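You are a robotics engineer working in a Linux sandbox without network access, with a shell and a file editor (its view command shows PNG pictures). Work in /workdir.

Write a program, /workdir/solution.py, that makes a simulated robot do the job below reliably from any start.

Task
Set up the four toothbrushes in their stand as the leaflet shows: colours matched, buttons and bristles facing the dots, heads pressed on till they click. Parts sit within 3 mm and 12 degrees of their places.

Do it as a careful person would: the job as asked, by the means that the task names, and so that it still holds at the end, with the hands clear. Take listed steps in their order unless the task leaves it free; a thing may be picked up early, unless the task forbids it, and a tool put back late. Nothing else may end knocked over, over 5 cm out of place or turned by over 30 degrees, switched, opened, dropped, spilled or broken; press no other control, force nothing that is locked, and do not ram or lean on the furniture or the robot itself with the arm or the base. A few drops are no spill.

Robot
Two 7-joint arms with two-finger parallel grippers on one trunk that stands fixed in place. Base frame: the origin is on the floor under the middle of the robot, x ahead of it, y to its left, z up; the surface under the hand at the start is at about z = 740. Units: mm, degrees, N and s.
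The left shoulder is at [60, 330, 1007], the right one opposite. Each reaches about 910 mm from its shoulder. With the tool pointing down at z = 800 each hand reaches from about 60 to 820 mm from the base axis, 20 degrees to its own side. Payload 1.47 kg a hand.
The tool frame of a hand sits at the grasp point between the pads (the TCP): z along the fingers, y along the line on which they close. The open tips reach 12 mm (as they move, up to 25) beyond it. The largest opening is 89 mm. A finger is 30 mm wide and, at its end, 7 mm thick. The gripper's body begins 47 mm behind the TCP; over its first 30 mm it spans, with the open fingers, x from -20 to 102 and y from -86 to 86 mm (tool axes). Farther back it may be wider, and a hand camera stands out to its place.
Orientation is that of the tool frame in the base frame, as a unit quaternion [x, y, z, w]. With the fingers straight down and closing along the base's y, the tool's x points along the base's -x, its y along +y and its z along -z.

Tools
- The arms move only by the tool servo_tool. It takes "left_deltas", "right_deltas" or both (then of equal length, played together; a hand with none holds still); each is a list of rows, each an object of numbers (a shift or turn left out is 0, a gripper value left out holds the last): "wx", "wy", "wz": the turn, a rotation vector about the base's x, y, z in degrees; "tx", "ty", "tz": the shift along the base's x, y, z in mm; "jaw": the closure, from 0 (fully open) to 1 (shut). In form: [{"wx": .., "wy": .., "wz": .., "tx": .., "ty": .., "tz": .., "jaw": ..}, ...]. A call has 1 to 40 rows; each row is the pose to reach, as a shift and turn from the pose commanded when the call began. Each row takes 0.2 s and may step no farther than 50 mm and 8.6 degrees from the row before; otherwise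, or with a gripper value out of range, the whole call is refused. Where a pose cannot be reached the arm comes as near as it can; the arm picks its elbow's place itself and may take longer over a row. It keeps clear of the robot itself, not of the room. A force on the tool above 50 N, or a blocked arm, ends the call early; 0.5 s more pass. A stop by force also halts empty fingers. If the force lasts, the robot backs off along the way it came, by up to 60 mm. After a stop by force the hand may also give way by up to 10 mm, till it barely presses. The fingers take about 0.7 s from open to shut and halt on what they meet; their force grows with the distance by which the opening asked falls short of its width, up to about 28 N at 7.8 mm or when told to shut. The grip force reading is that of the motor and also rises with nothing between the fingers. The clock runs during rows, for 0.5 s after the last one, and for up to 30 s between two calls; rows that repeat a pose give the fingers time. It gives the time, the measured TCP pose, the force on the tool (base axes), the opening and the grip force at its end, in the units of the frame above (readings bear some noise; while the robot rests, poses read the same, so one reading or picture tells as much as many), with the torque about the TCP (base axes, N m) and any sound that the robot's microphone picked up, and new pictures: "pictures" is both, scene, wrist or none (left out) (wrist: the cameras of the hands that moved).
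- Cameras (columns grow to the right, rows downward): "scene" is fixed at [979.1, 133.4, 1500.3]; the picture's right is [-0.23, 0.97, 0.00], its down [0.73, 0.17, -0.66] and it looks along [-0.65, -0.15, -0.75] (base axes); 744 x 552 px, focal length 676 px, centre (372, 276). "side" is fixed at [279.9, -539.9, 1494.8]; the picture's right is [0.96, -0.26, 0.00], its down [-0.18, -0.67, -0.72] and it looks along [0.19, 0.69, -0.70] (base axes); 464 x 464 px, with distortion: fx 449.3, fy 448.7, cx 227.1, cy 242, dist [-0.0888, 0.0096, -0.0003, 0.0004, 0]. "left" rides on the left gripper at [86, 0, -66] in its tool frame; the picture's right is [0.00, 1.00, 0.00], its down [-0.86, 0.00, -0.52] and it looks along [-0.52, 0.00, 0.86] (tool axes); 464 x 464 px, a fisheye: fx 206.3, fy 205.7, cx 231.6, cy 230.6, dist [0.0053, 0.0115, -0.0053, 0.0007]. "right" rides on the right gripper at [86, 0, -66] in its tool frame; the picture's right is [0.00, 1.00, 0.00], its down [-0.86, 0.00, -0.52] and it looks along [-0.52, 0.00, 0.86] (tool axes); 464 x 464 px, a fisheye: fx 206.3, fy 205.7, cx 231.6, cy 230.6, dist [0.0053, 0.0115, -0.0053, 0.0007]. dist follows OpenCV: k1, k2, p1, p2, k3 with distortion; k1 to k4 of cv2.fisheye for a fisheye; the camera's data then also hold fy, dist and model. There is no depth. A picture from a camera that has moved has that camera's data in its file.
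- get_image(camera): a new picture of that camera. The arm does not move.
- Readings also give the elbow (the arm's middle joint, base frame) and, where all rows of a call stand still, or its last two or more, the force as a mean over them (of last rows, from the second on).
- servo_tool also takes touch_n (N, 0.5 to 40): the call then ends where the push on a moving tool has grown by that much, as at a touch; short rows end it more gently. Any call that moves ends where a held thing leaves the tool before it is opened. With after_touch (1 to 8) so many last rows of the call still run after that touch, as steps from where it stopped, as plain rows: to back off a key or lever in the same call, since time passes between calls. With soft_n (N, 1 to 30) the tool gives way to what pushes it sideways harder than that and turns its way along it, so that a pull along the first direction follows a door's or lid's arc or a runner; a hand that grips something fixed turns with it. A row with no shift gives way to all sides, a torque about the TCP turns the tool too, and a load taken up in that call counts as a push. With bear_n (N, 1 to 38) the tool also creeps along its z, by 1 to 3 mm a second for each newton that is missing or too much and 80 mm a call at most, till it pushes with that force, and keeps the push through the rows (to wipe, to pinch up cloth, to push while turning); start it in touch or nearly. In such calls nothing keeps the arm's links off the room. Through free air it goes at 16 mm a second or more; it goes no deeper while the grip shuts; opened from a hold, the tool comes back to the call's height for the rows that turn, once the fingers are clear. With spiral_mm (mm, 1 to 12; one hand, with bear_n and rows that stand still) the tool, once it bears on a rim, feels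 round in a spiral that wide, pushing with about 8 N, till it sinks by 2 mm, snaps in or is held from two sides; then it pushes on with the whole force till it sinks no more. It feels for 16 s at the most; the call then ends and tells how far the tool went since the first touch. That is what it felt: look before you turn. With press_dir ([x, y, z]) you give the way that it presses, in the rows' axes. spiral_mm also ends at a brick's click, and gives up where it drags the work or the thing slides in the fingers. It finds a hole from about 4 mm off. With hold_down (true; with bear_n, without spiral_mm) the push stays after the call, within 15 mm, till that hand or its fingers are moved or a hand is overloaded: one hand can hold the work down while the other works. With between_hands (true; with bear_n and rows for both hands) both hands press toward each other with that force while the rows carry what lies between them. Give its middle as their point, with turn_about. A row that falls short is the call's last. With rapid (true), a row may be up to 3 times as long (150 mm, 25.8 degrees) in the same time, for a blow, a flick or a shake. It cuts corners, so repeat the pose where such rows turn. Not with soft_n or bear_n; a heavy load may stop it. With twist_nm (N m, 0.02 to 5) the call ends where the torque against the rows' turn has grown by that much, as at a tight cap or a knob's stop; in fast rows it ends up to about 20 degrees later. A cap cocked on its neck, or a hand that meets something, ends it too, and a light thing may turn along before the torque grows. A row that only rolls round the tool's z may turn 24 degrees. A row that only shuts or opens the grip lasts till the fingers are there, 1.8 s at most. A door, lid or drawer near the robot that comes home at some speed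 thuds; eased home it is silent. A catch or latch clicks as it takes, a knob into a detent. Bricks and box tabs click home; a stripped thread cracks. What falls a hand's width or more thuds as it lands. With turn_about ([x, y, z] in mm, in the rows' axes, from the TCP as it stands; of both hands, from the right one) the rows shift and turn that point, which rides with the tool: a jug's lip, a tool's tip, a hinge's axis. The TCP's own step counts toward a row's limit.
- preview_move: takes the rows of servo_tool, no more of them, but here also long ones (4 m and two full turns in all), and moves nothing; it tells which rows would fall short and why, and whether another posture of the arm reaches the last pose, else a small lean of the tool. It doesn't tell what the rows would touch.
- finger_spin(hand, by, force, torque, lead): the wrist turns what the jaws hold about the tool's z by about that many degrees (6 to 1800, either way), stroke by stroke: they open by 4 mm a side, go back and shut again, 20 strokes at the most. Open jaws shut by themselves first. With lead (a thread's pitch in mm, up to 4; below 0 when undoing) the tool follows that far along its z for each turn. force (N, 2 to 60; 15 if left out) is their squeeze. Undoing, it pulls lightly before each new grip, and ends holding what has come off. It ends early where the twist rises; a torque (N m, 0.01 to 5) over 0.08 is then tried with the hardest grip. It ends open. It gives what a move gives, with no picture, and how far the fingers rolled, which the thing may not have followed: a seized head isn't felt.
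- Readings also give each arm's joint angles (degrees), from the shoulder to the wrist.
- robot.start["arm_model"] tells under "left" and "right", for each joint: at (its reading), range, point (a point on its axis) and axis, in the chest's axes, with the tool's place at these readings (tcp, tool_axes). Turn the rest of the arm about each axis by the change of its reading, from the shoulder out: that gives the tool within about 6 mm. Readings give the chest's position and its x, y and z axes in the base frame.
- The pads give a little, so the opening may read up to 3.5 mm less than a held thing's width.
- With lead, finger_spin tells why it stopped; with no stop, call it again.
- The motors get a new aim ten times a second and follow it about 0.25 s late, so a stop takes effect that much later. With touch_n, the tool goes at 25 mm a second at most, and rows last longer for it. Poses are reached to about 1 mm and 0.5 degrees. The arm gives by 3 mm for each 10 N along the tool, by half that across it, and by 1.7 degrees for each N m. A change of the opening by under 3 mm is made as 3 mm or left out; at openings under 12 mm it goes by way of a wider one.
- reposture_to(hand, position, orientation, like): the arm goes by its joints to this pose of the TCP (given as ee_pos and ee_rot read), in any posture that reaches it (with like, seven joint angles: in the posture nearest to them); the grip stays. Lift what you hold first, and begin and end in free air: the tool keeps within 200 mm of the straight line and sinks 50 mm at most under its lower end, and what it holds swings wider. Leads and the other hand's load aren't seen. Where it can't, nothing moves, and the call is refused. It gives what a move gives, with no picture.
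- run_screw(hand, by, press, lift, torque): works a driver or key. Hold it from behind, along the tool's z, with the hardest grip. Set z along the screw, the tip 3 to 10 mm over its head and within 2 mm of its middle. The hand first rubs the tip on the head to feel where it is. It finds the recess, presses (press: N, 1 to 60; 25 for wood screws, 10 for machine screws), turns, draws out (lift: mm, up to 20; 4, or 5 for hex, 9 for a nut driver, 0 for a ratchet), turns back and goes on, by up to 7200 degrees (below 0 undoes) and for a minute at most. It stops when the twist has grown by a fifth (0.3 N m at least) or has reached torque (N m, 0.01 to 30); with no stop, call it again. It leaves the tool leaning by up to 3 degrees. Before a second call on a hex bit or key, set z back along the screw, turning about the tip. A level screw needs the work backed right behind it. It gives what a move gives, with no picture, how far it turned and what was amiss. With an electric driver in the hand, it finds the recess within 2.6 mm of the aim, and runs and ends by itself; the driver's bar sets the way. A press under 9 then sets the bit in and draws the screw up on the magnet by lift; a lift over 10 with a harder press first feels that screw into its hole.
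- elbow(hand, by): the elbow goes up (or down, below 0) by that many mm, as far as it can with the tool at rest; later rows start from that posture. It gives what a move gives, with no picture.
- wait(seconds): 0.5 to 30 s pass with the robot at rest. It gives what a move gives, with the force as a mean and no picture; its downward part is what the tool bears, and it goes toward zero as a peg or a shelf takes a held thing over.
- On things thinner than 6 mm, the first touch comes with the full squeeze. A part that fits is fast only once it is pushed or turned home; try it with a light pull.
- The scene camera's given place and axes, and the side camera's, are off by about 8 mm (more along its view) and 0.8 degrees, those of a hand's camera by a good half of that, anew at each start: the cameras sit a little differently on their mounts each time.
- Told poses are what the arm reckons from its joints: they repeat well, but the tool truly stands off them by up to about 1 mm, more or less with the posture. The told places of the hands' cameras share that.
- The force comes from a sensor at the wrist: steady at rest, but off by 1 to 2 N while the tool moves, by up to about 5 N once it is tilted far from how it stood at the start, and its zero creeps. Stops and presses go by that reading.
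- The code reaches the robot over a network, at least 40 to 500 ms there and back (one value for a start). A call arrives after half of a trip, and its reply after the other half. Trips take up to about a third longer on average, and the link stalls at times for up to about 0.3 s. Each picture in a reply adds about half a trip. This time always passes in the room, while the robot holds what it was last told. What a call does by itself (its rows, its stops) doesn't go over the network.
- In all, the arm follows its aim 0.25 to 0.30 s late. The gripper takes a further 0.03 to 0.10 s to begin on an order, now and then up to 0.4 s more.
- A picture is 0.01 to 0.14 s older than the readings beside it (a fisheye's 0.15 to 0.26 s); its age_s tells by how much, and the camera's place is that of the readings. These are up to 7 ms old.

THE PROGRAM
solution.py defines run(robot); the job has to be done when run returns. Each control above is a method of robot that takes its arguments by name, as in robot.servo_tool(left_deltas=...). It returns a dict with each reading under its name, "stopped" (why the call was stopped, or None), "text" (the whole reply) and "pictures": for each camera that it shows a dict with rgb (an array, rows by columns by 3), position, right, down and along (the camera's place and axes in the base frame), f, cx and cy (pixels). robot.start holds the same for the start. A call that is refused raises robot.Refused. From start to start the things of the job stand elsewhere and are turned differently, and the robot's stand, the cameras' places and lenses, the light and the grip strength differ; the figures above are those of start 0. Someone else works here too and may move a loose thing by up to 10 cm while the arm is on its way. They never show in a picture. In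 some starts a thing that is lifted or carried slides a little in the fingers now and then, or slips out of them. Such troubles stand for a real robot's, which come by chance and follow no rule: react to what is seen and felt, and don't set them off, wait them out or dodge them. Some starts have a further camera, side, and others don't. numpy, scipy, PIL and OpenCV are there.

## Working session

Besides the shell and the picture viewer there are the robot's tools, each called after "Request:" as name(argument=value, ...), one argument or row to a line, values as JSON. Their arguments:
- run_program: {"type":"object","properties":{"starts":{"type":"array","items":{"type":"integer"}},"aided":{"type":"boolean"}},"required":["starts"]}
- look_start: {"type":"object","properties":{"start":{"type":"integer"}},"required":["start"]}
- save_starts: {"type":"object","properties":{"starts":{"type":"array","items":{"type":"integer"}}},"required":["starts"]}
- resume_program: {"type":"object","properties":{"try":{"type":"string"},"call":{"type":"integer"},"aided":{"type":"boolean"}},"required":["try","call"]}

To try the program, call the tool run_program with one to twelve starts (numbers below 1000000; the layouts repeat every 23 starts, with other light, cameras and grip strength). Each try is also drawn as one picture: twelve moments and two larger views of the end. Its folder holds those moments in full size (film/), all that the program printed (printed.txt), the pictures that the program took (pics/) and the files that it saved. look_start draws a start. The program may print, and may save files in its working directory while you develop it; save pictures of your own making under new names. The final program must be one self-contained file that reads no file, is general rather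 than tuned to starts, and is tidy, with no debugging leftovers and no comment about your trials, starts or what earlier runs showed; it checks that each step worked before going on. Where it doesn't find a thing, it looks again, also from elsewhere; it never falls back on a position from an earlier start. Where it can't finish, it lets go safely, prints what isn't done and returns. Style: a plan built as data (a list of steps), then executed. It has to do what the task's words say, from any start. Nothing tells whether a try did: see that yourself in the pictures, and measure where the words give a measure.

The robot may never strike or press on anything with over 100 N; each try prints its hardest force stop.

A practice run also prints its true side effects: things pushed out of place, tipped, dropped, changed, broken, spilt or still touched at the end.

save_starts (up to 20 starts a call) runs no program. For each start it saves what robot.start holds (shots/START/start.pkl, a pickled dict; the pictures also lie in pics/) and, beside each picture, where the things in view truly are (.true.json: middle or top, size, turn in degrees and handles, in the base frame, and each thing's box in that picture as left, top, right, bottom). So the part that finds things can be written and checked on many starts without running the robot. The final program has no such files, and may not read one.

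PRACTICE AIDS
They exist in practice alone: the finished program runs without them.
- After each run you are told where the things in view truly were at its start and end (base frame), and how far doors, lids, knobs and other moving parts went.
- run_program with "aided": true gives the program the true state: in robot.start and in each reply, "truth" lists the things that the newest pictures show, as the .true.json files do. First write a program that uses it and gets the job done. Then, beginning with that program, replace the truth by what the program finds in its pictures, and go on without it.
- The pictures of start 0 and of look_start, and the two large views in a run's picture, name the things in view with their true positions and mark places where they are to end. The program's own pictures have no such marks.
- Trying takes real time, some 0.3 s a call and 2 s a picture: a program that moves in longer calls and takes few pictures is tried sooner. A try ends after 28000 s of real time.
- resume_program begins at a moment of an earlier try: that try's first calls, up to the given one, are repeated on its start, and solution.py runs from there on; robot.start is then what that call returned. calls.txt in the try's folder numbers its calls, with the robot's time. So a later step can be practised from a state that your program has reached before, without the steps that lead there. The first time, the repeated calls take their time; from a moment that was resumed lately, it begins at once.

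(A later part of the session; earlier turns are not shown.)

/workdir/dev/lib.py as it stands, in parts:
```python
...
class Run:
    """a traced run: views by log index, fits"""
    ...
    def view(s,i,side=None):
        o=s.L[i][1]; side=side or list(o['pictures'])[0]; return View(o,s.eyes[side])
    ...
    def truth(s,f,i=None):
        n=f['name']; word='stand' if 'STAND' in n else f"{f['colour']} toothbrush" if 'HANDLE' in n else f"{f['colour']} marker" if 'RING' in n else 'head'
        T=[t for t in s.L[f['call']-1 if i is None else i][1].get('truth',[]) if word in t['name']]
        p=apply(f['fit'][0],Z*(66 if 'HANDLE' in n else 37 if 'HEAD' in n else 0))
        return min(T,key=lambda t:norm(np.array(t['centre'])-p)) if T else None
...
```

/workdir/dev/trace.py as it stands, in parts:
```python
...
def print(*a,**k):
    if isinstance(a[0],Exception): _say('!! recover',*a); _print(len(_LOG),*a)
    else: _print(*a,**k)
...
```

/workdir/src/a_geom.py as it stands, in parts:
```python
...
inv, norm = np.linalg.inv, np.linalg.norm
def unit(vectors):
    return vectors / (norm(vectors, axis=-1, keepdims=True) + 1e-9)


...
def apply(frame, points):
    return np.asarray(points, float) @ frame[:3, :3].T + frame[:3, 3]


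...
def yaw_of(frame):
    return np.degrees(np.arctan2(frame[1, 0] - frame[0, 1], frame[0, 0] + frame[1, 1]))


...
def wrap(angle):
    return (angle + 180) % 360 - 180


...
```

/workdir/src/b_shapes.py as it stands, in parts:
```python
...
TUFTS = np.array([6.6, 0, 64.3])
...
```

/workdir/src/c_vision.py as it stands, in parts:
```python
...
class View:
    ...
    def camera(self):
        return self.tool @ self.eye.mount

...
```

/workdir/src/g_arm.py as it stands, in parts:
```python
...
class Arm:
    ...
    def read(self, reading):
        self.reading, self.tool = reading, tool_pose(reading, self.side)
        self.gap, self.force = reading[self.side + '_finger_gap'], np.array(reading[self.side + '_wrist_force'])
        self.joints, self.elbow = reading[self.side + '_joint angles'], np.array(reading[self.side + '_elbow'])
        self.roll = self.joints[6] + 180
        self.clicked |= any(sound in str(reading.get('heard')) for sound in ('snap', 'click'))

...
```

Request:
run_program(
  starts=[24,25,36,37,38,39,40,41,42,43,44,45],
  aided=true,
)

```text
start 24: the program ran to its end; ended at 661 s after 309 calls; force stops 0; side effects: none; picture: runs/016_start24/film.png
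truly, at the start (base frame, mm): toothbrush stand middle [695.0, -47.0, 770.0], turned 149.0 degrees; blue toothbrush handle middle [568.0, 117.0, 818.0], turned -63.0 degrees; blue marker ring middle [725.0, -223.0, 764.0], turned -88.0 degrees; pink toothbrush handle middle [719.0, 208.0, 818.0], turned -118.0 degrees; pink marker ring middle [660.0, -225.0, 764.0], turned -88.0 degrees; green toothbrush handle middle [656.0, 150.0, 818.0], turned -88.0 degrees; green marker ring middle [723.0, -163.0, 764.0], turned -88.0 degrees; yellow toothbrush handle middle [589.0, 203.0, 818.0], turned -38.0 degrees; yellow marker ring middle [658.0, -165.0, 764.0], turned -88.0 degrees; new brush head middle [560.0, 2.0, 789.0], turned -88.0 degrees; new brush head middle [562.0, -65.0, 789.0], turned -53.0 degrees; new brush head middle [565.0, -127.0, 789.0], turned -113.0 degrees; new brush head middle [567.0, -194.0, 789.0], turned -73.0 degrees; grey work board middle [642.0, -15.0, 753.0], turned -88.0 degrees
truly, at the end (base frame, mm): toothbrush stand middle [695.0, -47.0, 770.0], turned 149.0 degrees; blue toothbrush handle middle [759.0, -92.0, 828.0], turned 152.0 degrees; blue marker ring middle [760.0, -92.0, 870.0], turned -30.0 degrees; pink toothbrush handle middle [714.0, -65.0, 828.0], turned 153.0 degrees; pink marker ring middle [715.0, -65.0, 870.0], turned -17.0 degrees; green toothbrush handle middle [670.0, -39.0, 828.0], turned 148.0 degrees; green marker ring middle [670.0, -38.0, 870.0], turned -67.0 degrees; yellow toothbrush handle middle [625.0, -12.0, 828.0], turned 147.0 degrees; yellow marker ring middle [625.0, -12.0, 870.0], turned -109.0 degrees; new brush head middle [626.0, -10.0, 911.0], turned 147.0 degrees; new brush head middle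 [671.0, -37.0, 911.0], turned 146.0 degrees; new brush head middle [716.0, -63.0, 911.0], turned 149.0 degrees; new brush head middle [760.0, -90.0, 911.0], turned 151.0 degrees
taps Ha1 Ha1 Ha1 Ha1 Ri2 Ri1 Ri1 Ri5 He1 He1 He1 He1
yaws b3 p4 g-1 y-2 n-2 n-3 n0 n2

start 25: the program ran to its end; ended at 603 s after 270 calls; force stops 0; side effects: none; picture: runs/016_start25/film.png
truly, at the start (base frame, mm): toothbrush stand middle [634.0, -41.0, 770.0], turned -133.0 degrees; blue toothbrush handle middle [539.0, 126.0, 818.0], turned -71.0 degrees; blue marker ring middle [645.0, -233.0, 764.0], turned -96.0 degrees; pink toothbrush handle middle [702.0, 193.0, 818.0], turned -126.0 degrees; pink marker ring middle [580.0, -226.0, 764.0], turned -96.0 degrees; green toothbrush handle middle [632.0, 146.0, 818.0], turned -96.0 degrees; green marker ring middle [652.0, -173.0, 764.0], turned -96.0 degrees; yellow toothbrush handle middle [573.0, 208.0, 818.0], turned -46.0 degrees; yellow marker ring middle [587.0, -166.0, 764.0], turned -96.0 degrees; new brush head middle [514.0, 13.0, 789.0], turned -96.0 degrees; new brush head middle [507.0, -53.0, 789.0], turned -61.0 degrees; new brush head middle [500.0, -115.0, 789.0], turned -121.0 degrees; new brush head middle [493.0, -181.0, 789.0], turned -81.0 degrees; grey work board middle [594.0, -16.0, 753.0], turned -96.0 degrees
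truly, at the end (base frame, mm): toothbrush stand middle [634.0, -41.0, 770.0], turned -133.0 degrees; blue toothbrush handle middle [692.0, 12.0, 828.0], turned -125.0 degrees; blue marker ring middle [692.0, 12.0, 870.0], turned 14.0 degrees; pink toothbrush handle middle [656.0, -27.0, 828.0], turned -133.0 degrees; pink marker ring middle [656.0, -26.0, 870.0], turned 2.0 degrees; green toothbrush handle middle [621.0, -65.0, 828.0], turned -134.0 degrees; green marker ring middle [621.0, -65.0, 870.0], turned 29.0 degrees; yellow toothbrush handle middle [586.0, -103.0, 828.0], turned -133.0 degrees; yellow marker ring middle [586.0, -103.0, 870.0], turned -79.0 degrees; new brush head middle [620.0, -63.0, 911.0], turned -132.0 degrees; new brush head middle [655.0, -25.0, 911.0], turned -131.0 degrees; new brush head middle [585.0, -102.0, 911.0], turned -134.0 degrees; new brush head middle [690.0, 13.0, 911.0], turned -130.0 degrees; boat funnel middle [595.0, 535.0, 762.0], turned -90.0 degrees; funnel crown middle [515.0, 611.0, 746.0], turned -90.0 degrees; boat funnel middle [595.0, 590.0, 762.0], turned -90.0 degrees
taps Ha1 Ha1 Ha2 Ha1 Ri1 Ri1 Ri1 Ri1 He1 He1 He1 He1
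yaws b8 p0 g-1 y0 n1 n2 n-1 n3

start 36: the program ran to its end; ended at 714 s after 266 calls; force stops 0; side effects: none; picture: runs/016_start36/film.png
truly, at the start (base frame, mm): toothbrush stand middle [555.0, -83.0, 770.0], turned 140.0 degrees; blue toothbrush handle middle [424.0, 55.0, 818.0], turned -63.0 degrees; blue marker ring middle [582.0, -284.0, 764.0], turned -88.0 degrees; pink toothbrush handle middle [575.0, 146.0, 818.0], turned -118.0 degrees; pink marker ring middle [517.0, -287.0, 764.0], turned -88.0 degrees; green toothbrush handle middle [512.0, 88.0, 818.0], turned -88.0 degrees; green marker ring middle [580.0, -224.0, 764.0], turned -88.0 degrees; yellow toothbrush handle middle [445.0, 141.0, 818.0], turned -38.0 degrees; yellow marker ring middle [515.0, -227.0, 764.0], turned -88.0 degrees; new brush head middle [416.0, -61.0, 789.0], turned -88.0 degrees; new brush head middle [419.0, -127.0, 789.0], turned -53.0 degrees; new brush head middle [421.0, -190.0, 789.0], turned -113.0 degrees; new brush head middle [424.0, -256.0, 789.0], turned -73.0 degrees; grey work board middle [499.0, -77.0, 753.0], turned -88.0 degrees; toothbrush leaflet middle [777.0, -200.0, 873.0], turned -92.0 degrees; boat funnel middle [495.0, 485.0, 762.0], turned -90.0 degrees
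truly, at the end (base frame, mm): toothbrush stand middle [555.0, -83.0, 770.0], turned 140.0 degrees; blue toothbrush handle middle [611.0, -138.0, 828.0], turned 139.0 degrees; blue marker ring middle [611.0, -138.0, 870.0], turned -84.0 degrees; pink toothbrush handle middle [571.0, -104.0, 828.0], turned 141.0 degrees; pink marker ring middle [571.0, -104.0, 870.0], turned -98.0 degrees; green toothbrush handle middle [532.0, -71.0, 828.0], turned 139.0 degrees; green marker ring middle [532.0, -71.0, 870.0], turned -71.0 degrees; yellow toothbrush handle middle [492.0, -37.0, 828.0], turned 139.0 degrees; yellow marker ring middle [492.0, -37.0, 870.0], turned -121.0 degrees; new brush head middle [493.0, -36.0, 911.0], turned 140.0 degrees; new brush head middle [533.0, -69.0, 911.0], turned 141.0 degrees; new brush head middle [612.0, -137.0, 911.0], turned 141.0 degrees; new brush head middle [573.0, -103.0, 911.0], turned 140.0 degrees; boat funnel middle [495.0, 485.0, 762.0], turned -90.0 degrees; boat funnel middle [495.0, 540.0, 762.0], turned -90.0 degrees; funnel crown middle [415.0, 561.0, 746.0], turned -90.0 degrees
taps Ha1 Ha1 Ha1 Ha1 Ri1 Ri2 Ri1 Ri1 He1 He1 He1 He1
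yaws b-1 p1 g-1 y-1 n0 n1 n1 n0

start 37: the program ran to its end; ended at 653 s after 256 calls; force stops 1, the hardest at 50 N; side effects: none; picture: runs/016_start37/film.png
truly, at the start (base frame, mm): toothbrush stand middle [565.0, 10.0, 770.0], turned -90.0 degrees; blue toothbrush handle middle [451.0, 136.0, 818.0], turned -65.0 degrees; blue marker ring middle [593.0, -210.0, 764.0], turned -90.0 degrees; pink toothbrush handle middle [607.0, 219.0, 818.0], turned -120.0 degrees; pink marker ring middle [528.0, -210.0, 764.0], turned -90.0 degrees; green toothbrush handle middle [541.0, 165.0, 818.0], turned -90.0 degrees; green marker ring middle [594.0, -150.0, 764.0], turned -90.0 degrees; yellow toothbrush handle middle [477.0, 221.0, 818.0], turned -40.0 degrees; yellow marker ring middle [529.0, -150.0, 764.0], turned -90.0 degrees; new brush head middle [438.0, 21.0, 789.0], turned -90.0 degrees; new brush head middle [438.0, -45.0, 789.0], turned -55.0 degrees; new brush head middle [437.0, -108.0, 789.0], turned -115.0 degrees; new brush head middle [437.0, -175.0, 789.0], turned -75.0 degrees; grey work board middle [520.0, 0.0, 753.0], turned -90.0 degrees; boat funnel middle [545.0, 585.0, 762.0], turned -90.0 degrees
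truly, at the end (base frame, mm): toothbrush stand middle [565.0, 10.0, 770.0], turned -91.0 degrees; blue toothbrush handle middle [572.0, 87.0, 828.0], turned -92.0 degrees; blue marker ring middle [572.0, 87.0, 870.0], turned 17.0 degrees; pink toothbrush handle middle [571.0, 35.0, 828.0], turned -89.0 degrees; pink marker ring middle [571.0, 36.0, 870.0], turned 79.0 degrees; green toothbrush handle middle [571.0, -16.0, 828.0], turned -93.0 degrees; green marker ring middle [571.0, -16.0, 870.0], turned 54.0 degrees; yellow toothbrush handle middle [571.0, -68.0, 828.0], turned -91.0 degrees; yellow marker ring middle [571.0, -68.0, 870.0], turned 57.0 degrees; new brush head middle [569.0, -68.0, 911.0], turned -90.0 degrees; new brush head middle [569.0, -16.0, 911.0], turned -92.0 degrees; new brush head middle [569.0, 36.0, 911.0], turned -92.0 degrees; new brush head middle [570.0, 87.0, 911.0], turned -91.0 degrees; boat funnel middle [545.0, 585.0, 762.0], turned -90.0 degrees; boat funnel middle [545.0, 640.0, 762.0], turned -90.0 degrees; upper deck middle [635.0, 650.0, 750.0], turned -90.0 degrees
taps Ha1 Ha1 Ha1 Ha1 Ri1 Ri1 Ri1 Ri1 He1 He1 He1 He1
yaws b-1 p2 g-2 y0 n1 n-1 n-1 n0

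start 38: the program ran to its end; ended at 598 s after 268 calls; force stops 0; side effects: none; picture: runs/016_start38/film.png
truly, at the start (base frame, mm): toothbrush stand middle [614.0, -65.0, 770.0], turned 91.0 degrees; blue toothbrush handle middle [515.0, 86.0, 818.0], turned -66.0 degrees; blue marker ring middle [652.0, -263.0, 764.0], turned -91.0 degrees; pink toothbrush handle middle [672.0, 167.0, 818.0], turned -121.0 degrees; pink marker ring middle [587.0, -261.0, 764.0], turned -91.0 degrees; green toothbrush handle middle [606.0, 113.0, 818.0], turned -91.0 degrees; green marker ring middle [654.0, -203.0, 764.0], turned -91.0 degrees; yellow toothbrush handle middle [542.0, 170.0, 818.0], turned -41.0 degrees; yellow marker ring middle [589.0, -201.0, 764.0], turned -91.0 degrees; new brush head middle [500.0, -29.0, 789.0], turned -91.0 degrees; new brush head middle [499.0, -95.0, 789.0], turned -56.0 degrees; new brush head middle [498.0, -158.0, 789.0], turned -116.0 degrees; new brush head middle [496.0, -225.0, 789.0], turned -76.0 degrees; grey work board middle [582.0, -51.0, 753.0], turned -91.0 degrees
truly, at the end (base frame, mm): toothbrush stand middle [614.0, -65.0, 770.0], turned 91.0 degrees; blue toothbrush handle middle [610.0, -143.0, 828.0], turned 93.0 degrees; blue marker ring middle [610.0, -143.0, 870.0], turned -105.0 degrees; pink toothbrush handle middle [608.0, -91.0, 828.0], turned 92.0 degrees; pink marker ring middle [608.0, -91.0, 870.0], turned -157.0 degrees; green toothbrush handle middle [607.0, -39.0, 828.0], turned 90.0 degrees; green marker ring middle [607.0, -39.0, 870.0], turned -109.0 degrees; yellow toothbrush handle middle [606.0, 13.0, 828.0], turned 90.0 degrees; yellow marker ring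 middle [606.0, 12.0, 870.0], turned 145.0 degrees; new brush head middle [610.0, -39.0, 911.0], turned 88.0 degrees; new brush head middle [608.0, 13.0, 911.0], turned 93.0 degrees; new brush head middle [612.0, -143.0, 911.0], turned 93.0 degrees; new brush head middle [610.0, -91.0, 911.0], turned 92.0 degrees; boat funnel middle [595.0, 585.0, 762.0], turned -90.0 degrees; funnel crown middle [515.0, 661.0, 746.0], turned -90.0 degrees; boat funnel middle [595.0, 640.0, 762.0], turned -90.0 degrees
taps Ha1 Ha1 Ha1 Ha1 Ri1 Ri2 Ri1 Ri1 He1 He1 He1 He1
yaws b2 p1 g-1 y-1 n-3 n2 n2 n1

start 39: the program ran to its end; ended at 720 s after 291 calls; force stops 0; side effects: none; picture: runs/016_start39/film.png
truly, at the start (base frame, mm): toothbrush stand middle [523.0, -23.0, 770.0], turned 85.0 degrees; blue toothbrush handle middle [450.0, 114.0, 818.0], turned -63.0 degrees; blue marker ring middle [607.0, -226.0, 764.0], turned -88.0 degrees; pink toothbrush handle middle [602.0, 204.0, 818.0], turned -118.0 degrees; pink marker ring middle [542.0, -228.0, 764.0], turned -88.0 degrees; green toothbrush handle middle [539.0, 147.0, 818.0], turned -88.0 degrees; green marker ring middle [605.0, -166.0, 764.0], turned -88.0 degrees; yellow toothbrush handle middle [472.0, 199.0, 818.0], turned -38.0 degrees; yellow marker ring middle [540.0, -168.0, 764.0], turned -88.0 degrees; new brush head middle [442.0, -2.0, 789.0], turned -88.0 degrees; new brush head middle [445.0, -68.0, 789.0], turned -53.0 degrees; new brush head middle [447.0, -131.0, 789.0], turned -113.0 degrees; new brush head middle [449.0, -197.0, 789.0], turned -73.0 degrees; grey work board middle [525.0, -19.0, 753.0], turned -88.0 degrees
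truly, at the end (base frame, mm): toothbrush stand middle [523.0, -23.0, 770.0], turned 85.0 degrees; blue toothbrush handle middle [510.0, -100.0, 828.0], turned 85.0 degrees; blue marker ring middle [511.0, -100.0, 870.0], turned -131.0 degrees; pink toothbrush handle middle [515.0, -49.0, 828.0], turned 85.0 degrees; pink marker ring middle [515.0, -49.0, 870.0], turned 129.0 degrees; green toothbrush handle middle [519.0, 4.0, 828.0], turned 86.0 degrees; green marker ring middle [519.0, 4.0, 870.0], turned -140.0 degrees; yellow toothbrush handle middle [524.0, 55.0, 828.0], turned 85.0 degrees; yellow marker ring middle [524.0, 55.0, 870.0], turned -93.0 degrees; new brush head middle [521.0, 4.0, 911.0], turned 84.0 degrees; new brush head middle [517.0, -49.0, 912.0], turned 86.0 degrees; new brush head middle [513.0, -101.0, 911.0], turned 90.0 degrees; new brush head middle [526.0, 55.0, 911.0], turned 84.0 degrees; boat funnel middle [545.0, 535.0, 762.0], turned -90.0 degrees; funnel crown middle [465.0, 611.0, 746.0], turned -90.0 degrees; boat funnel middle [545.0, 590.0, 762.0], turned -90.0 degrees
53 the pink handle has slipped in the fingers
54 search pink handle
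108 the green ring has slipped in the fingers
taps Ha1 Ha1 Ha1 Ha1 Ri1 Ri1 Ri1 Ri1 He1 He1 He1 He1
yaws b0 p0 g1 y0 n-1 n1 n5 n-1

start 40: the program ran to its end; ended at 631 s after 275 calls; force stops 0; side effects: none; picture: runs/016_start40/film.png
truly, at the start (base frame, mm): toothbrush stand middle [593.0, 30.0, 770.0], turned -88.0 degrees; blue toothbrush handle middle [473.0, 150.0, 818.0], turned -63.0 degrees; blue marker ring middle [631.0, -189.0, 764.0], turned -88.0 degrees; pink toothbrush handle middle [625.0, 241.0, 818.0], turned -118.0 degrees; pink marker ring middle [566.0, -191.0, 764.0], turned -88.0 degrees; green toothbrush handle middle [562.0, 184.0, 818.0], turned -88.0 degrees; green marker ring middle [629.0, -129.0, 764.0], turned -88.0 degrees; yellow toothbrush handle middle [495.0, 236.0, 818.0], turned -38.0 degrees; yellow marker ring middle [564.0, -131.0, 764.0], turned -88.0 degrees; new brush head middle [465.0, 35.0, 789.0], turned -88.0 degrees; new brush head middle [468.0, -31.0, 789.0], turned -53.0 degrees; new brush head middle [471.0, -94.0, 789.0], turned -113.0 degrees; new brush head middle [473.0, -160.0, 789.0], turned -73.0 degrees; grey work board middle [548.0, 18.0, 753.0], turned -88.0 degrees
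truly, at the end (base frame, mm): toothbrush stand middle [593.0, 30.0, 770.0], turned -88.0 degrees; blue toothbrush handle middle [596.0, 108.0, 828.0], turned -88.0 degrees; blue marker ring middle [595.0, 108.0, 870.0], turned 13.0 degrees; pink toothbrush handle middle [598.0, 57.0, 828.0], turned -88.0 degrees; pink marker ring middle [598.0, 56.0, 870.0], turned 62.0 degrees; green toothbrush handle middle [600.0, 4.0, 828.0], turned -86.0 degrees; green marker ring middle [599.0, 4.0, 870.0], turned 89.0 degrees; yellow toothbrush handle middle [602.0, -47.0, 828.0], turned -88.0 degrees; yellow marker ring middle [602.0, -47.0, 870.0], turned 24.0 degrees; new brush head middle [600.0, -48.0, 911.0], turned -84.0 degrees; new brush head middle [598.0, 3.0, 912.0], turned -78.0 degrees; new brush head middle [596.0, 56.0, 911.0], turned -86.0 degrees; new brush head middle [594.0, 108.0, 911.0], turned -88.0 degrees; boat funnel middle [545.0, 635.0, 762.0], turned -90.0 degrees; boat funnel middle [545.0, 690.0, 762.0], turned -90.0 degrees; funnel crown middle [465.0, 711.0, 746.0], turned -90.0 degrees
taps Ha1 Ha1 Ha1 Ha1 Ri2 Ri1 Ri1 Ri1 He1 He1 He1 He1
yaws b0 p0 g2 y0 n4 n10 n2 n0

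start 41: the program ran to its end; ended at 621 s after 291 calls; force stops 1, the hardest at 50 N; side effects: none; picture: runs/016_start41/film.png
truly, at the start (base frame, mm): toothbrush stand middle [553.0, 53.0, 770.0], turned 146.0 degrees; blue toothbrush handle middle [443.0, 239.0, 818.0], turned -68.0 degrees; blue marker ring middle [569.0, -113.0, 764.0], turned -93.0 degrees; pink toothbrush handle middle [603.0, 316.0, 818.0], turned -123.0 degrees; pink marker ring middle [504.0, -110.0, 764.0], turned -93.0 degrees; green toothbrush handle middle [535.0, 264.0, 818.0], turned -93.0 degrees; green marker ring middle [573.0, -53.0, 764.0], turned -93.0 degrees; yellow toothbrush handle middle [473.0, 323.0, 818.0], turned -43.0 degrees; yellow marker ring middle [508.0, -50.0, 764.0], turned -93.0 degrees; new brush head middle [425.0, 125.0, 789.0], turned -93.0 degrees; new brush head middle [422.0, 59.0, 789.0], turned -58.0 degrees; new brush head middle [418.0, -4.0, 789.0], turned -118.0 degrees; new brush head middle [414.0, -70.0, 789.0], turned -78.0 degrees; grey work board middle [506.0, 101.0, 753.0], turned -93.0 degrees; toothbrush leaflet middle [800.0, -48.0, 873.0], turned -89.0 degrees
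truly, at the end (base frame, mm): toothbrush stand middle [554.0, 53.0, 770.0], turned 146.0 degrees; blue toothbrush handle middle [616.0, 5.0, 828.0], turned 146.0 degrees; blue marker ring middle [616.0, 5.0, 870.0], turned -53.0 degrees; pink toothbrush handle middle [572.0, 33.0, 828.0], turned 147.0 degrees; pink marker ring middle [572.0, 33.0, 870.0], turned -85.0 degrees; green toothbrush handle middle [529.0, 62.0, 828.0], turned 145.0 degrees; green marker ring middle [529.0, 62.0, 870.0], turned -42.0 degrees; yellow toothbrush handle middle [485.0, 91.0, 828.0], turned 145.0 degrees; yellow marker ring middle [485.0, 91.0, 870.0], turned -96.0 degrees; new brush head middle [487.0, 92.0, 911.0], turned 143.0 degrees; new brush head middle [530.0, 64.0, 911.0], turned 147.0 degrees; new brush head middle [573.0, 35.0, 911.0], turned 149.0 degrees; new brush head middle [617.0, 7.0, 911.0], turned 148.0 degrees; boat funnel middle [495.0, 635.0, 762.0], turned -90.0 degrees; boat funnel middle [495.0, 690.0, 762.0], turned -90.0 degrees; funnel crown middle [415.0, 711.0, 746.0], turned -90.0 degrees
taps Ha1 Ha1 Ha1 Ha1 Ri1 Ri1 Ri1 Ri1 He1 He1 He6 He2
yaws b0 p1 g-1 y-1 n-3 n1 n3 n2

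start 42: the program ran to its end; ended at 639 s after 290 calls; force stops 0; side effects: none; picture: runs/016_start42/film.png
truly, at the start (base frame, mm): toothbrush stand middle [685.0, -122.0, 770.0], turned -89.0 degrees; blue toothbrush handle middle [569.0, 2.0, 818.0], turned -64.0 degrees; blue marker ring middle [717.0, -342.0, 764.0], turned -89.0 degrees; pink toothbrush handle middle [723.0, 89.0, 818.0], turned -119.0 degrees; pink marker ring middle [652.0, -342.0, 764.0], turned -89.0 degrees; green toothbrush handle middle [658.0, 33.0, 818.0], turned -89.0 degrees; green marker ring middle [717.0, -282.0, 764.0], turned -89.0 degrees; yellow toothbrush handle middle [593.0, 87.0, 818.0], turned -39.0 degrees; yellow marker ring middle [652.0, -282.0, 764.0], turned -89.0 degrees; new brush head middle [558.0, -113.0, 789.0], turned -89.0 degrees; new brush head middle [559.0, -179.0, 789.0], turned -54.0 degrees; new brush head middle [559.0, -242.0, 789.0], turned -114.0 degrees; new brush head middle [560.0, -309.0, 789.0], turned -74.0 degrees; funnel crown middle [565.0, 611.0, 746.0], turned -90.0 degrees; funnel crown middle [565.0, 673.0, 746.0], turned -90.0 degrees; grey work board middle [640.0, -132.0, 753.0], turned -89.0 degrees
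truly, at the end (base frame, mm): toothbrush stand middle [685.0, -122.0, 770.0], turned -89.0 degrees; blue toothbrush handle middle [691.0, -44.0, 828.0], turned -89.0 degrees; blue marker ring middle [690.0, -44.0, 870.0], turned -2.0 degrees; pink toothbrush handle middle [691.0, -96.0, 828.0], turned -89.0 degrees; pink marker ring middle [691.0, -95.0, 870.0], turned 35.0 degrees; green toothbrush handle middle [692.0, -148.0, 828.0], turned -92.0 degrees; green marker ring middle [692.0, -148.0, 870.0], turned -103.0 degrees; yellow toothbrush handle middle [692.0, -200.0, 828.0], turned -87.0 degrees; yellow marker ring middle [692.0, -200.0, 870.0], turned 54.0 degrees; new brush head middle [690.0, -200.0, 911.0], turned -89.0 degrees; new brush head middle [690.0, -148.0, 911.0], turned -86.0 degrees; new brush head middle [689.0, -96.0, 911.0], turned -89.0 degrees; new brush head middle [688.0, -44.0, 911.0], turned -79.0 degrees; funnel crown middle [565.0, 611.0, 746.0], turned -90.0 degrees; boat funnel middle [645.0, 535.0, 762.0], turned -90.0 degrees; boat funnel middle [645.0, 590.0, 762.0], turned -90.0 degrees
28 the yellow handle has slipped in the fingers
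29 search yellow handle
32 no grasp brings the yellow handle to its place
32 search yellow handle
taps Ha1 Ha1 Ha1 Ha1 Ri1 Ri1 Ri1 Ri1 He1 He1 He1 He1
yaws b0 p0 g-3 y2 n0 n3 n0 n10

start 43: the program ran to its end; ended at 790 s after 331 calls; force stops 1, the hardest at 50 N; side effects: none; picture: runs/016_start43/film.png
truly, at the start (base frame, mm): toothbrush stand middle [613.0, -135.0, 770.0], turned -54.0 degrees; blue toothbrush handle middle [483.0, 13.0, 818.0], turned -64.0 degrees; blue marker ring middle [631.0, -331.0, 764.0], turned -89.0 degrees; pink toothbrush handle middle [637.0, 99.0, 818.0], turned -119.0 degrees; pink marker ring middle [566.0, -331.0, 764.0], turned -89.0 degrees; green toothbrush handle middle [573.0, 44.0, 818.0], turned -89.0 degrees; green marker ring middle [631.0, -271.0, 764.0], turned -89.0 degrees; yellow toothbrush handle middle [507.0, 98.0, 818.0], turned -39.0 degrees; yellow marker ring middle [566.0, -271.0, 764.0], turned -89.0 degrees; new brush head middle [472.0, -102.0, 789.0], turned -89.0 degrees; new brush head middle [473.0, -168.0, 789.0], turned -54.0 degrees; new brush head middle [474.0, -231.0, 789.0], turned -114.0 degrees; new brush head middle [474.0, -298.0, 789.0], turned -74.0 degrees; grey work board middle [554.0, -121.0, 753.0], turned -89.0 degrees
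truly, at the end (base frame, mm): toothbrush stand middle [613.0, -135.0, 770.0], turned -54.0 degrees; blue toothbrush handle middle [572.0, -68.0, 828.0], turned -58.0 degrees; blue marker ring middle [572.0, -68.0, 870.0], turned 114.0 degrees; pink toothbrush handle middle [602.0, -110.0, 828.0], turned -55.0 degrees; pink marker ring middle [602.0, -111.0, 870.0], turned 61.0 degrees; green toothbrush handle middle [633.0, -153.0, 828.0], turned -57.0 degrees; green marker ring middle [633.0, -153.0, 870.0], turned 86.0 degrees; yellow toothbrush handle middle [663.0, -195.0, 828.0], turned -53.0 degrees; yellow marker ring middle [663.0, -195.0, 870.0], turned 73.0 degrees; new brush head middle [570.0, -70.0, 911.0], turned -48.0 degrees; new brush head middle [601.0, -112.0, 911.0], turned -54.0 degrees; new brush head middle [662.0, -196.0, 911.0], turned -51.0 degrees; new brush head middle [631.0, -154.0, 911.0], turned -53.0 degrees; boat funnel middle [545.0, 485.0, 762.0], turned -90.0 degrees; funnel crown middle [465.0, 561.0, 746.0], turned -90.0 degrees; boat funnel middle [545.0, 540.0, 762.0], turned -90.0 degrees
66 the blue handle has slipped in the fingers
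taps Ha1 Ha1 Ha1 Ha1 Ri1 Ri1 Ri1 Ri1 He10 He1 He1 He1
yaws b-4 p-1 g-3 y1 n6 n0 n3 n1

start 44: the program ran to its end; ended at 688 s after 311 calls; force stops 0; side effects: none; picture: runs/016_start44/film.png
truly, at the start (base frame, mm): toothbrush stand middle [563.0, -44.0, 770.0], turned 135.0 degrees; blue toothbrush handle middle [435.0, 92.0, 818.0], turned -65.0 degrees; blue marker ring middle [582.0, -253.0, 764.0], turned -90.0 degrees; pink toothbrush handle middle [590.0, 177.0, 818.0], turned -120.0 degrees; pink marker ring middle [517.0, -253.0, 764.0], turned -90.0 degrees; green toothbrush handle middle [525.0, 122.0, 818.0], turned -90.0 degrees; green marker ring middle [581.0, -193.0, 764.0], turned -90.0 degrees; yellow toothbrush handle middle [460.0, 177.0, 818.0], turned -40.0 degrees; yellow marker ring middle [516.0, -193.0, 764.0], turned -90.0 degrees; new brush head middle [424.0, -23.0, 789.0], turned -90.0 degrees; new brush head middle [424.0, -90.0, 789.0], turned -55.0 degrees; new brush head middle [424.0, -152.0, 789.0], turned -115.0 degrees; new brush head middle [424.0, -219.0, 789.0], turned -75.0 degrees; grey work board middle [506.0, -43.0, 753.0], turned -90.0 degrees; toothbrush leaflet middle [791.0, -87.0, 873.0], turned -89.0 degrees
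truly, at the end (base frame, mm): toothbrush stand middle [563.0, -44.0, 770.0], turned 135.0 degrees; blue toothbrush handle middle [614.0, -103.0, 828.0], turned 137.0 degrees; blue marker ring middle [614.0, -103.0, 870.0], turned -86.0 degrees; pink toothbrush handle middle [577.0, -67.0, 828.0], turned 140.0 degrees; pink marker ring middle [577.0, -67.0, 870.0], turned -105.0 degrees; green toothbrush handle middle [541.0, -30.0, 828.0], turned 133.0 degrees; green marker ring middle [541.0, -30.0, 870.0], turned 162.0 degrees; yellow toothbrush handle middle [504.0, 7.0, 828.0], turned 134.0 degrees; yellow marker ring middle [504.0, 7.0, 870.0], turned -125.0 degrees; new brush head middle [506.0, 8.0, 911.0], turned 131.0 degrees; new brush head middle [542.0, -28.0, 911.0], turned 136.0 degrees; new brush head middle [578.0, -65.0, 911.0], turned 136.0 degrees; new brush head middle [615.0, -102.0, 911.0], turned 131.0 degrees; boat funnel middle [495.0, 535.0, 762.0], turned -90.0 degrees; boat funnel middle [495.0, 590.0, 762.0], turned -90.0 degrees; funnel crown middle [415.0, 611.0, 746.0], turned -90.0 degrees
83 the blue ring has slipped in the fingers
84 search blue ring
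taps Ha1 Ha1 Ha1 Ha1 Ri1 Ri1 Ri1 Ri1 He8 He1 He1 He1
yaws b2 p5 g-2 y-1 n-4 n1 n1 n-4

start 45: the program ran to its end; ended at 704 s after 302 calls; force stops 0; side effects: none; picture: runs/016_start45/film.png
truly, at the start (base frame, mm): toothbrush stand middle [690.0, -18.0, 770.0], turned -85.0 degrees; blue toothbrush handle middle [564.0, 96.0, 818.0], turned -60.0 degrees; blue marker ring middle [739.0, -235.0, 764.0], turned -85.0 degrees; pink toothbrush handle middle [711.0, 194.0, 818.0], turned -115.0 degrees; pink marker ring middle [674.0, -240.0, 764.0], turned -85.0 degrees; green toothbrush handle middle [651.0, 134.0, 818.0], turned -85.0 degrees; green marker ring middle [734.0, -175.0, 764.0], turned -85.0 degrees; yellow toothbrush handle middle [582.0, 183.0, 818.0], turned -35.0 degrees; yellow marker ring middle [669.0, -181.0, 764.0], turned -85.0 degrees; new brush head middle [562.0, -19.0, 789.0], turned -85.0 degrees; new brush head middle [568.0, -85.0, 789.0], turned -50.0 degrees; new brush head middle [574.0, -148.0, 789.0], turned -110.0 degrees; new brush head middle [579.0, -214.0, 789.0], turned -70.0 degrees; grey work board middle [646.0, -32.0, 753.0], turned -85.0 degrees
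truly, at the end (base frame, mm): toothbrush stand middle [690.0, -18.0, 770.0], turned -85.0 degrees; blue toothbrush handle middle [689.0, 60.0, 828.0], turned -84.0 degrees; blue marker ring middle [689.0, 60.0, 870.0], turned -20.0 degrees; pink toothbrush handle middle [694.0, 8.0, 828.0], turned -83.0 degrees; pink marker ring middle [694.0, 8.0, 870.0], turned 16.0 degrees; green toothbrush handle middle [698.0, -44.0, 828.0], turned -87.0 degrees; green marker ring middle [698.0, -44.0, 870.0], turned -147.0 degrees; yellow toothbrush handle middle [703.0, -95.0, 828.0], turned -88.0 degrees; yellow marker ring middle [703.0, -95.0, 870.0], turned 171.0 degrees; new brush head middle [701.0, -95.0, 911.0], turned -84.0 degrees; new brush head middle [692.0, 7.0, 911.0], turned -72.0 degrees; new brush head middle [696.0, -44.0, 911.0], turned -85.0 degrees; new brush head middle [687.0, 60.0, 911.0], turned -90.0 degrees; boat funnel middle [645.0, 585.0, 762.0], turned -90.0 degrees; boat funnel middle [645.0, 640.0, 762.0], turned -90.0 degrees
51 the front of the pink handle does not show
51 search pink handle
62 the pink handle has slipped in the fingers
taps Ha1 Ha1 Ha1 Ha1 Ri1 Ri1 Ri1 Ri1 He1 He1 He1 He1
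yaws b1 p2 g-2 y-3 n1 n13 n0 n-5
```

```bash
cd /workdir; cat > dev/hy.py <<'E'
# per head: true yaw (rel. stand) and measurement error through the stages
exec(open('/workdir/dev/lib.py').read())
for run in sys.argv[1:]:
    R=Run(run); sy=[t for t in R.L[-5][1].get('truth',[])+R.st['truth'] if 'stand' in t['name']][0]['yaw']; out=''; last=None
    for f in R.fits:
        if f['name']!='HEAD' or f['who']=='identify': continue
        t=R.truth(f)
        if not t: continue
        w=R.L[f['call']-1][0]; up=f['fit'][0][2,3]>860
        tag=('A' if up else 'F') if 'look_from' in w else 'g' if f['who']=='measure_grip' else 'c' if 'click' in w else 't' if up else 'h'
        if tag=='F' and last!='F': out+='\n  %d'%f['call']
        e=wrap(yaw_of(f['fit'][0])-t['yaw']+90)
        v=R.view(f['views'][-1],f['side'][-1]); s=unit(apply(inv(f['fit'][0]),v.camera[:3,3])-TUFTS)
        out+=' %s%+.0f'%(tag,e)+('(%.0f)'%wrap(t['yaw']-sy) if up else '')+('[%.0f,%.0f m%.2f]'%(np.degrees(np.arctan2(s[1],s[0])),np.degrees(np.arcsin(s[2])),f['fit'][2]) if tag=='A' else ''); last=tag
    print(R.name,out)
E
python3 dev/hy.py 016_start{24,25,36,37,38,39,40,41,42,43,44,45}
```

```text
016_start24 
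  167 F-6 h-6 h-1 g-2(2) g-1(1) A+1(2)[27,62 m0.60] c+4(2)
  203 F+0 h+0 h-1 g+0(1) g-0(0) A+0(0)[16,65 m0.56] c+2(0)
  239 F-1 h-2 h-0 g+1(-4) g+2(-1) A+1(-3)[11,42 m0.77] c+0(-3)
  277 F-0 h+0 h+1 g+3(-4) g+2(-2) A+1(-2)[2,49 m0.65] c+1(-2)
016_start25 
  133 F-1 h-1 h-1 g-1(1) g-0(1) A-0(2)[-17,50 m0.77] c-2(2)
  167 F-1 h-1 h-1 g-2(1) g-2(3) A-2(2)[10,43 m0.71] c-4(2)
  203 F+0 h+0 h-1 g-1(1) g-1(1) A-6(1)[3,42 m0.61] c-4(1)
  235 F-1 h-0 h+2 g+1(-2) g+1(-1) A+6(-1)[-6,47 m0.70] c-1(-1)
016_start36 
  134 F-0 h+1 h-0 g+0(2) g-0(-1) A+1(1)[-6,56 m0.73] c+1(1)
  167 F+0 h+1 h-1 g+0(1) g+1(-1) A+1(0)[-6,48 m0.72] c+1(0)
  200 F+1 h-0 h+0 g-1(-1) g-2(1) A+1(1)[7,47 m0.73] c+1(1)
  235 F+3 h-0 h+0 g-1(-1) g-1(1) A+3(0)[-7,47 m0.73] c+2(0)
016_start37 
  128 F-4 h-3 h-1 g-0(1) g-1(1) A-4(0)[10,45 m0.73] c-2(0)
  159 F+3 h+3 h+3 g+2(-3) g+2(-2) A-3(-1)[8,46 m0.75] c-3(-1)
  191 F-1 h-1 h+1 g+1(0) g+1(0) A-1(-1)[4,46 m0.78] c-3(-1)
  223 F+1 h-0 h-0 g-0(2) g-0(1) A+1(1)[-6,44 m0.75] c+1(1)
016_start38 
  133 F+1 h+1 h-1 g-1(2) g-1(0) A+1(2)[-4,58 m0.75] c+0(2)
  164 F-1 h+0 h-1 g-1(0) g-2(1) A+1(1)[-4,57 m0.76] c+1(1)
  200 F+0 h+0 h+0 g+4(-1) g+3(-3) A+2(-3)[0,56 m0.78] c+1(-3)
  236 F+1 h+0 h-1 g-2(1) g-2(2) A-0(2)[7,56 m0.71] c+0(2)
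016_start39 
  159 F-1 h-2 h-2 g-0(2) g+2(-3) A-1(-1)[7,47 m0.61] c+0(-1)
  193 F+1 h+1 h+1 g+2(0) g+2(-2) A+1(-1)[-9,48 m0.75] c+1(-1)
  227 F-1 h-1 h-1 g-1(0) g-0(1) A+1(1)[3,48 m0.66] c-0(1)
  259 F+2 h-1 h+0 g-5(5) g-4(5) A-1(5)[1,47 m0.75] c+1(5)
016_start40 
  132 F+0 h+1 h+1 g-3(4) g-4(4) A-1(4)[-12,46 m0.75] c-2(4)
  167 F-3 h-3 h-3 g-4(4) g-3(5) A-10(3)[8,45 m0.80] t-10(3) t-10(3) A-6(10)[-4,45 m0.83] c-3(10)
  209 F+0 h+0 h-0 g-1(1) g-1(1) A-3(2)[5,46 m0.78] c-0(2)
  244 F-3 h-2 h-3 g+1(3) g-1(0) A-5(0)[9,45 m0.70] c-1(0)
016_start41 
  125 F-4 h-2 h-1 g-1(1) g-1(1) A+1(2)[3,50 m0.68] c+1(2)
  160 F-1 h-1 h-1 g-2(2) g-2(2) A+1(3)[2,49 m0.67] c+0(3)
  195 F+0 h-2 h-1 g-0(1) g-0(1) A-1(1)[7,49 m0.72] c+0(1)
  250 F+0 h+2 h+3 g+4(-4) g+4(-3) A+1(-3)[8,48 m0.68] c+1(-3)
016_start42 
  154 F-2 h-2 h-1 g+2(1) g+1(-2) A-1(0)[-8,44 m0.80] c-6(0)
  186 F-2 h-2 h-2 g-3(1) g-4(3) A+0(3)[-12,43 m0.83] c-1(3)
  222 F+2 h-5 h-1 g-1(1) g-0(1) A-2(0)[-6,44 m0.79] c-3(0)
  255 F-5 h-5 h-5 g-10(10) g-10(10) A-6(10)[-13,37 m0.80] c-3(10)
016_start43 
  144 F+3 h+3 h+3 g+3(-3) g+5(-3) A-2(-6)[38,47 m0.87] t-2(-6) t-2(-6) A-3(3)[29,49 m0.83] c-1(3)
  225 F-2 h-2 h-2 g-0(1) g-1(0) A-2(1)[30,48 m0.87] c-2(1)
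  261 F-3 h-3 h-3 g-3(2) g-0(3) A-3(0)[-1,45 m0.79] c-2(0)
  297 F+2 h-4 h-0 g-6(6) g-5(6) A-4(6)[-5,44 m0.81] c-2(6)
016_start44 
  145 F-1 h+2 h-1 g+6(1) g+4(-6) A+1(-4)[7,54 m0.79] c+0(-4)
  208 F+0 h+2 h-1 g-1(1) g-1(1) A+1(1)[1,54 m0.82] c+1(1)
  242 F+0 h-0 h-0 g-1(-1) g-1(1) A+0(1)[-2,47 m0.77] c-1(1)
  277 F-0 h-0 h+1 g+3(-6) g+4(-3) A+1(-4)[3,47 m0.76] c-0(-4)
016_start45 
  147 F-1 h-1 h-1 g+1(1) g+0(-1) A+1(1)[-13,46 m0.78] c-0(1)
  179 F-0 h-0 h-0 g-2(2) g-2(2) A+1(0)[-12,38 m0.65] c-1(0)
  215 F+1 h+1 h+1 g+2(0) g+1(-1) A-6(-1)[9,37 m0.74] t-6(-1) t-6(-1) A-12(6)[8,37 m0.69] t-12(6) t-12(6) A-10(13)[-1,37 m0.66] c-2(13)
  270 F+2 h+2 h+2 g+4(-1) g+5(-5) A+1(-5)[5,44 m0.78] c-1(-5)
```

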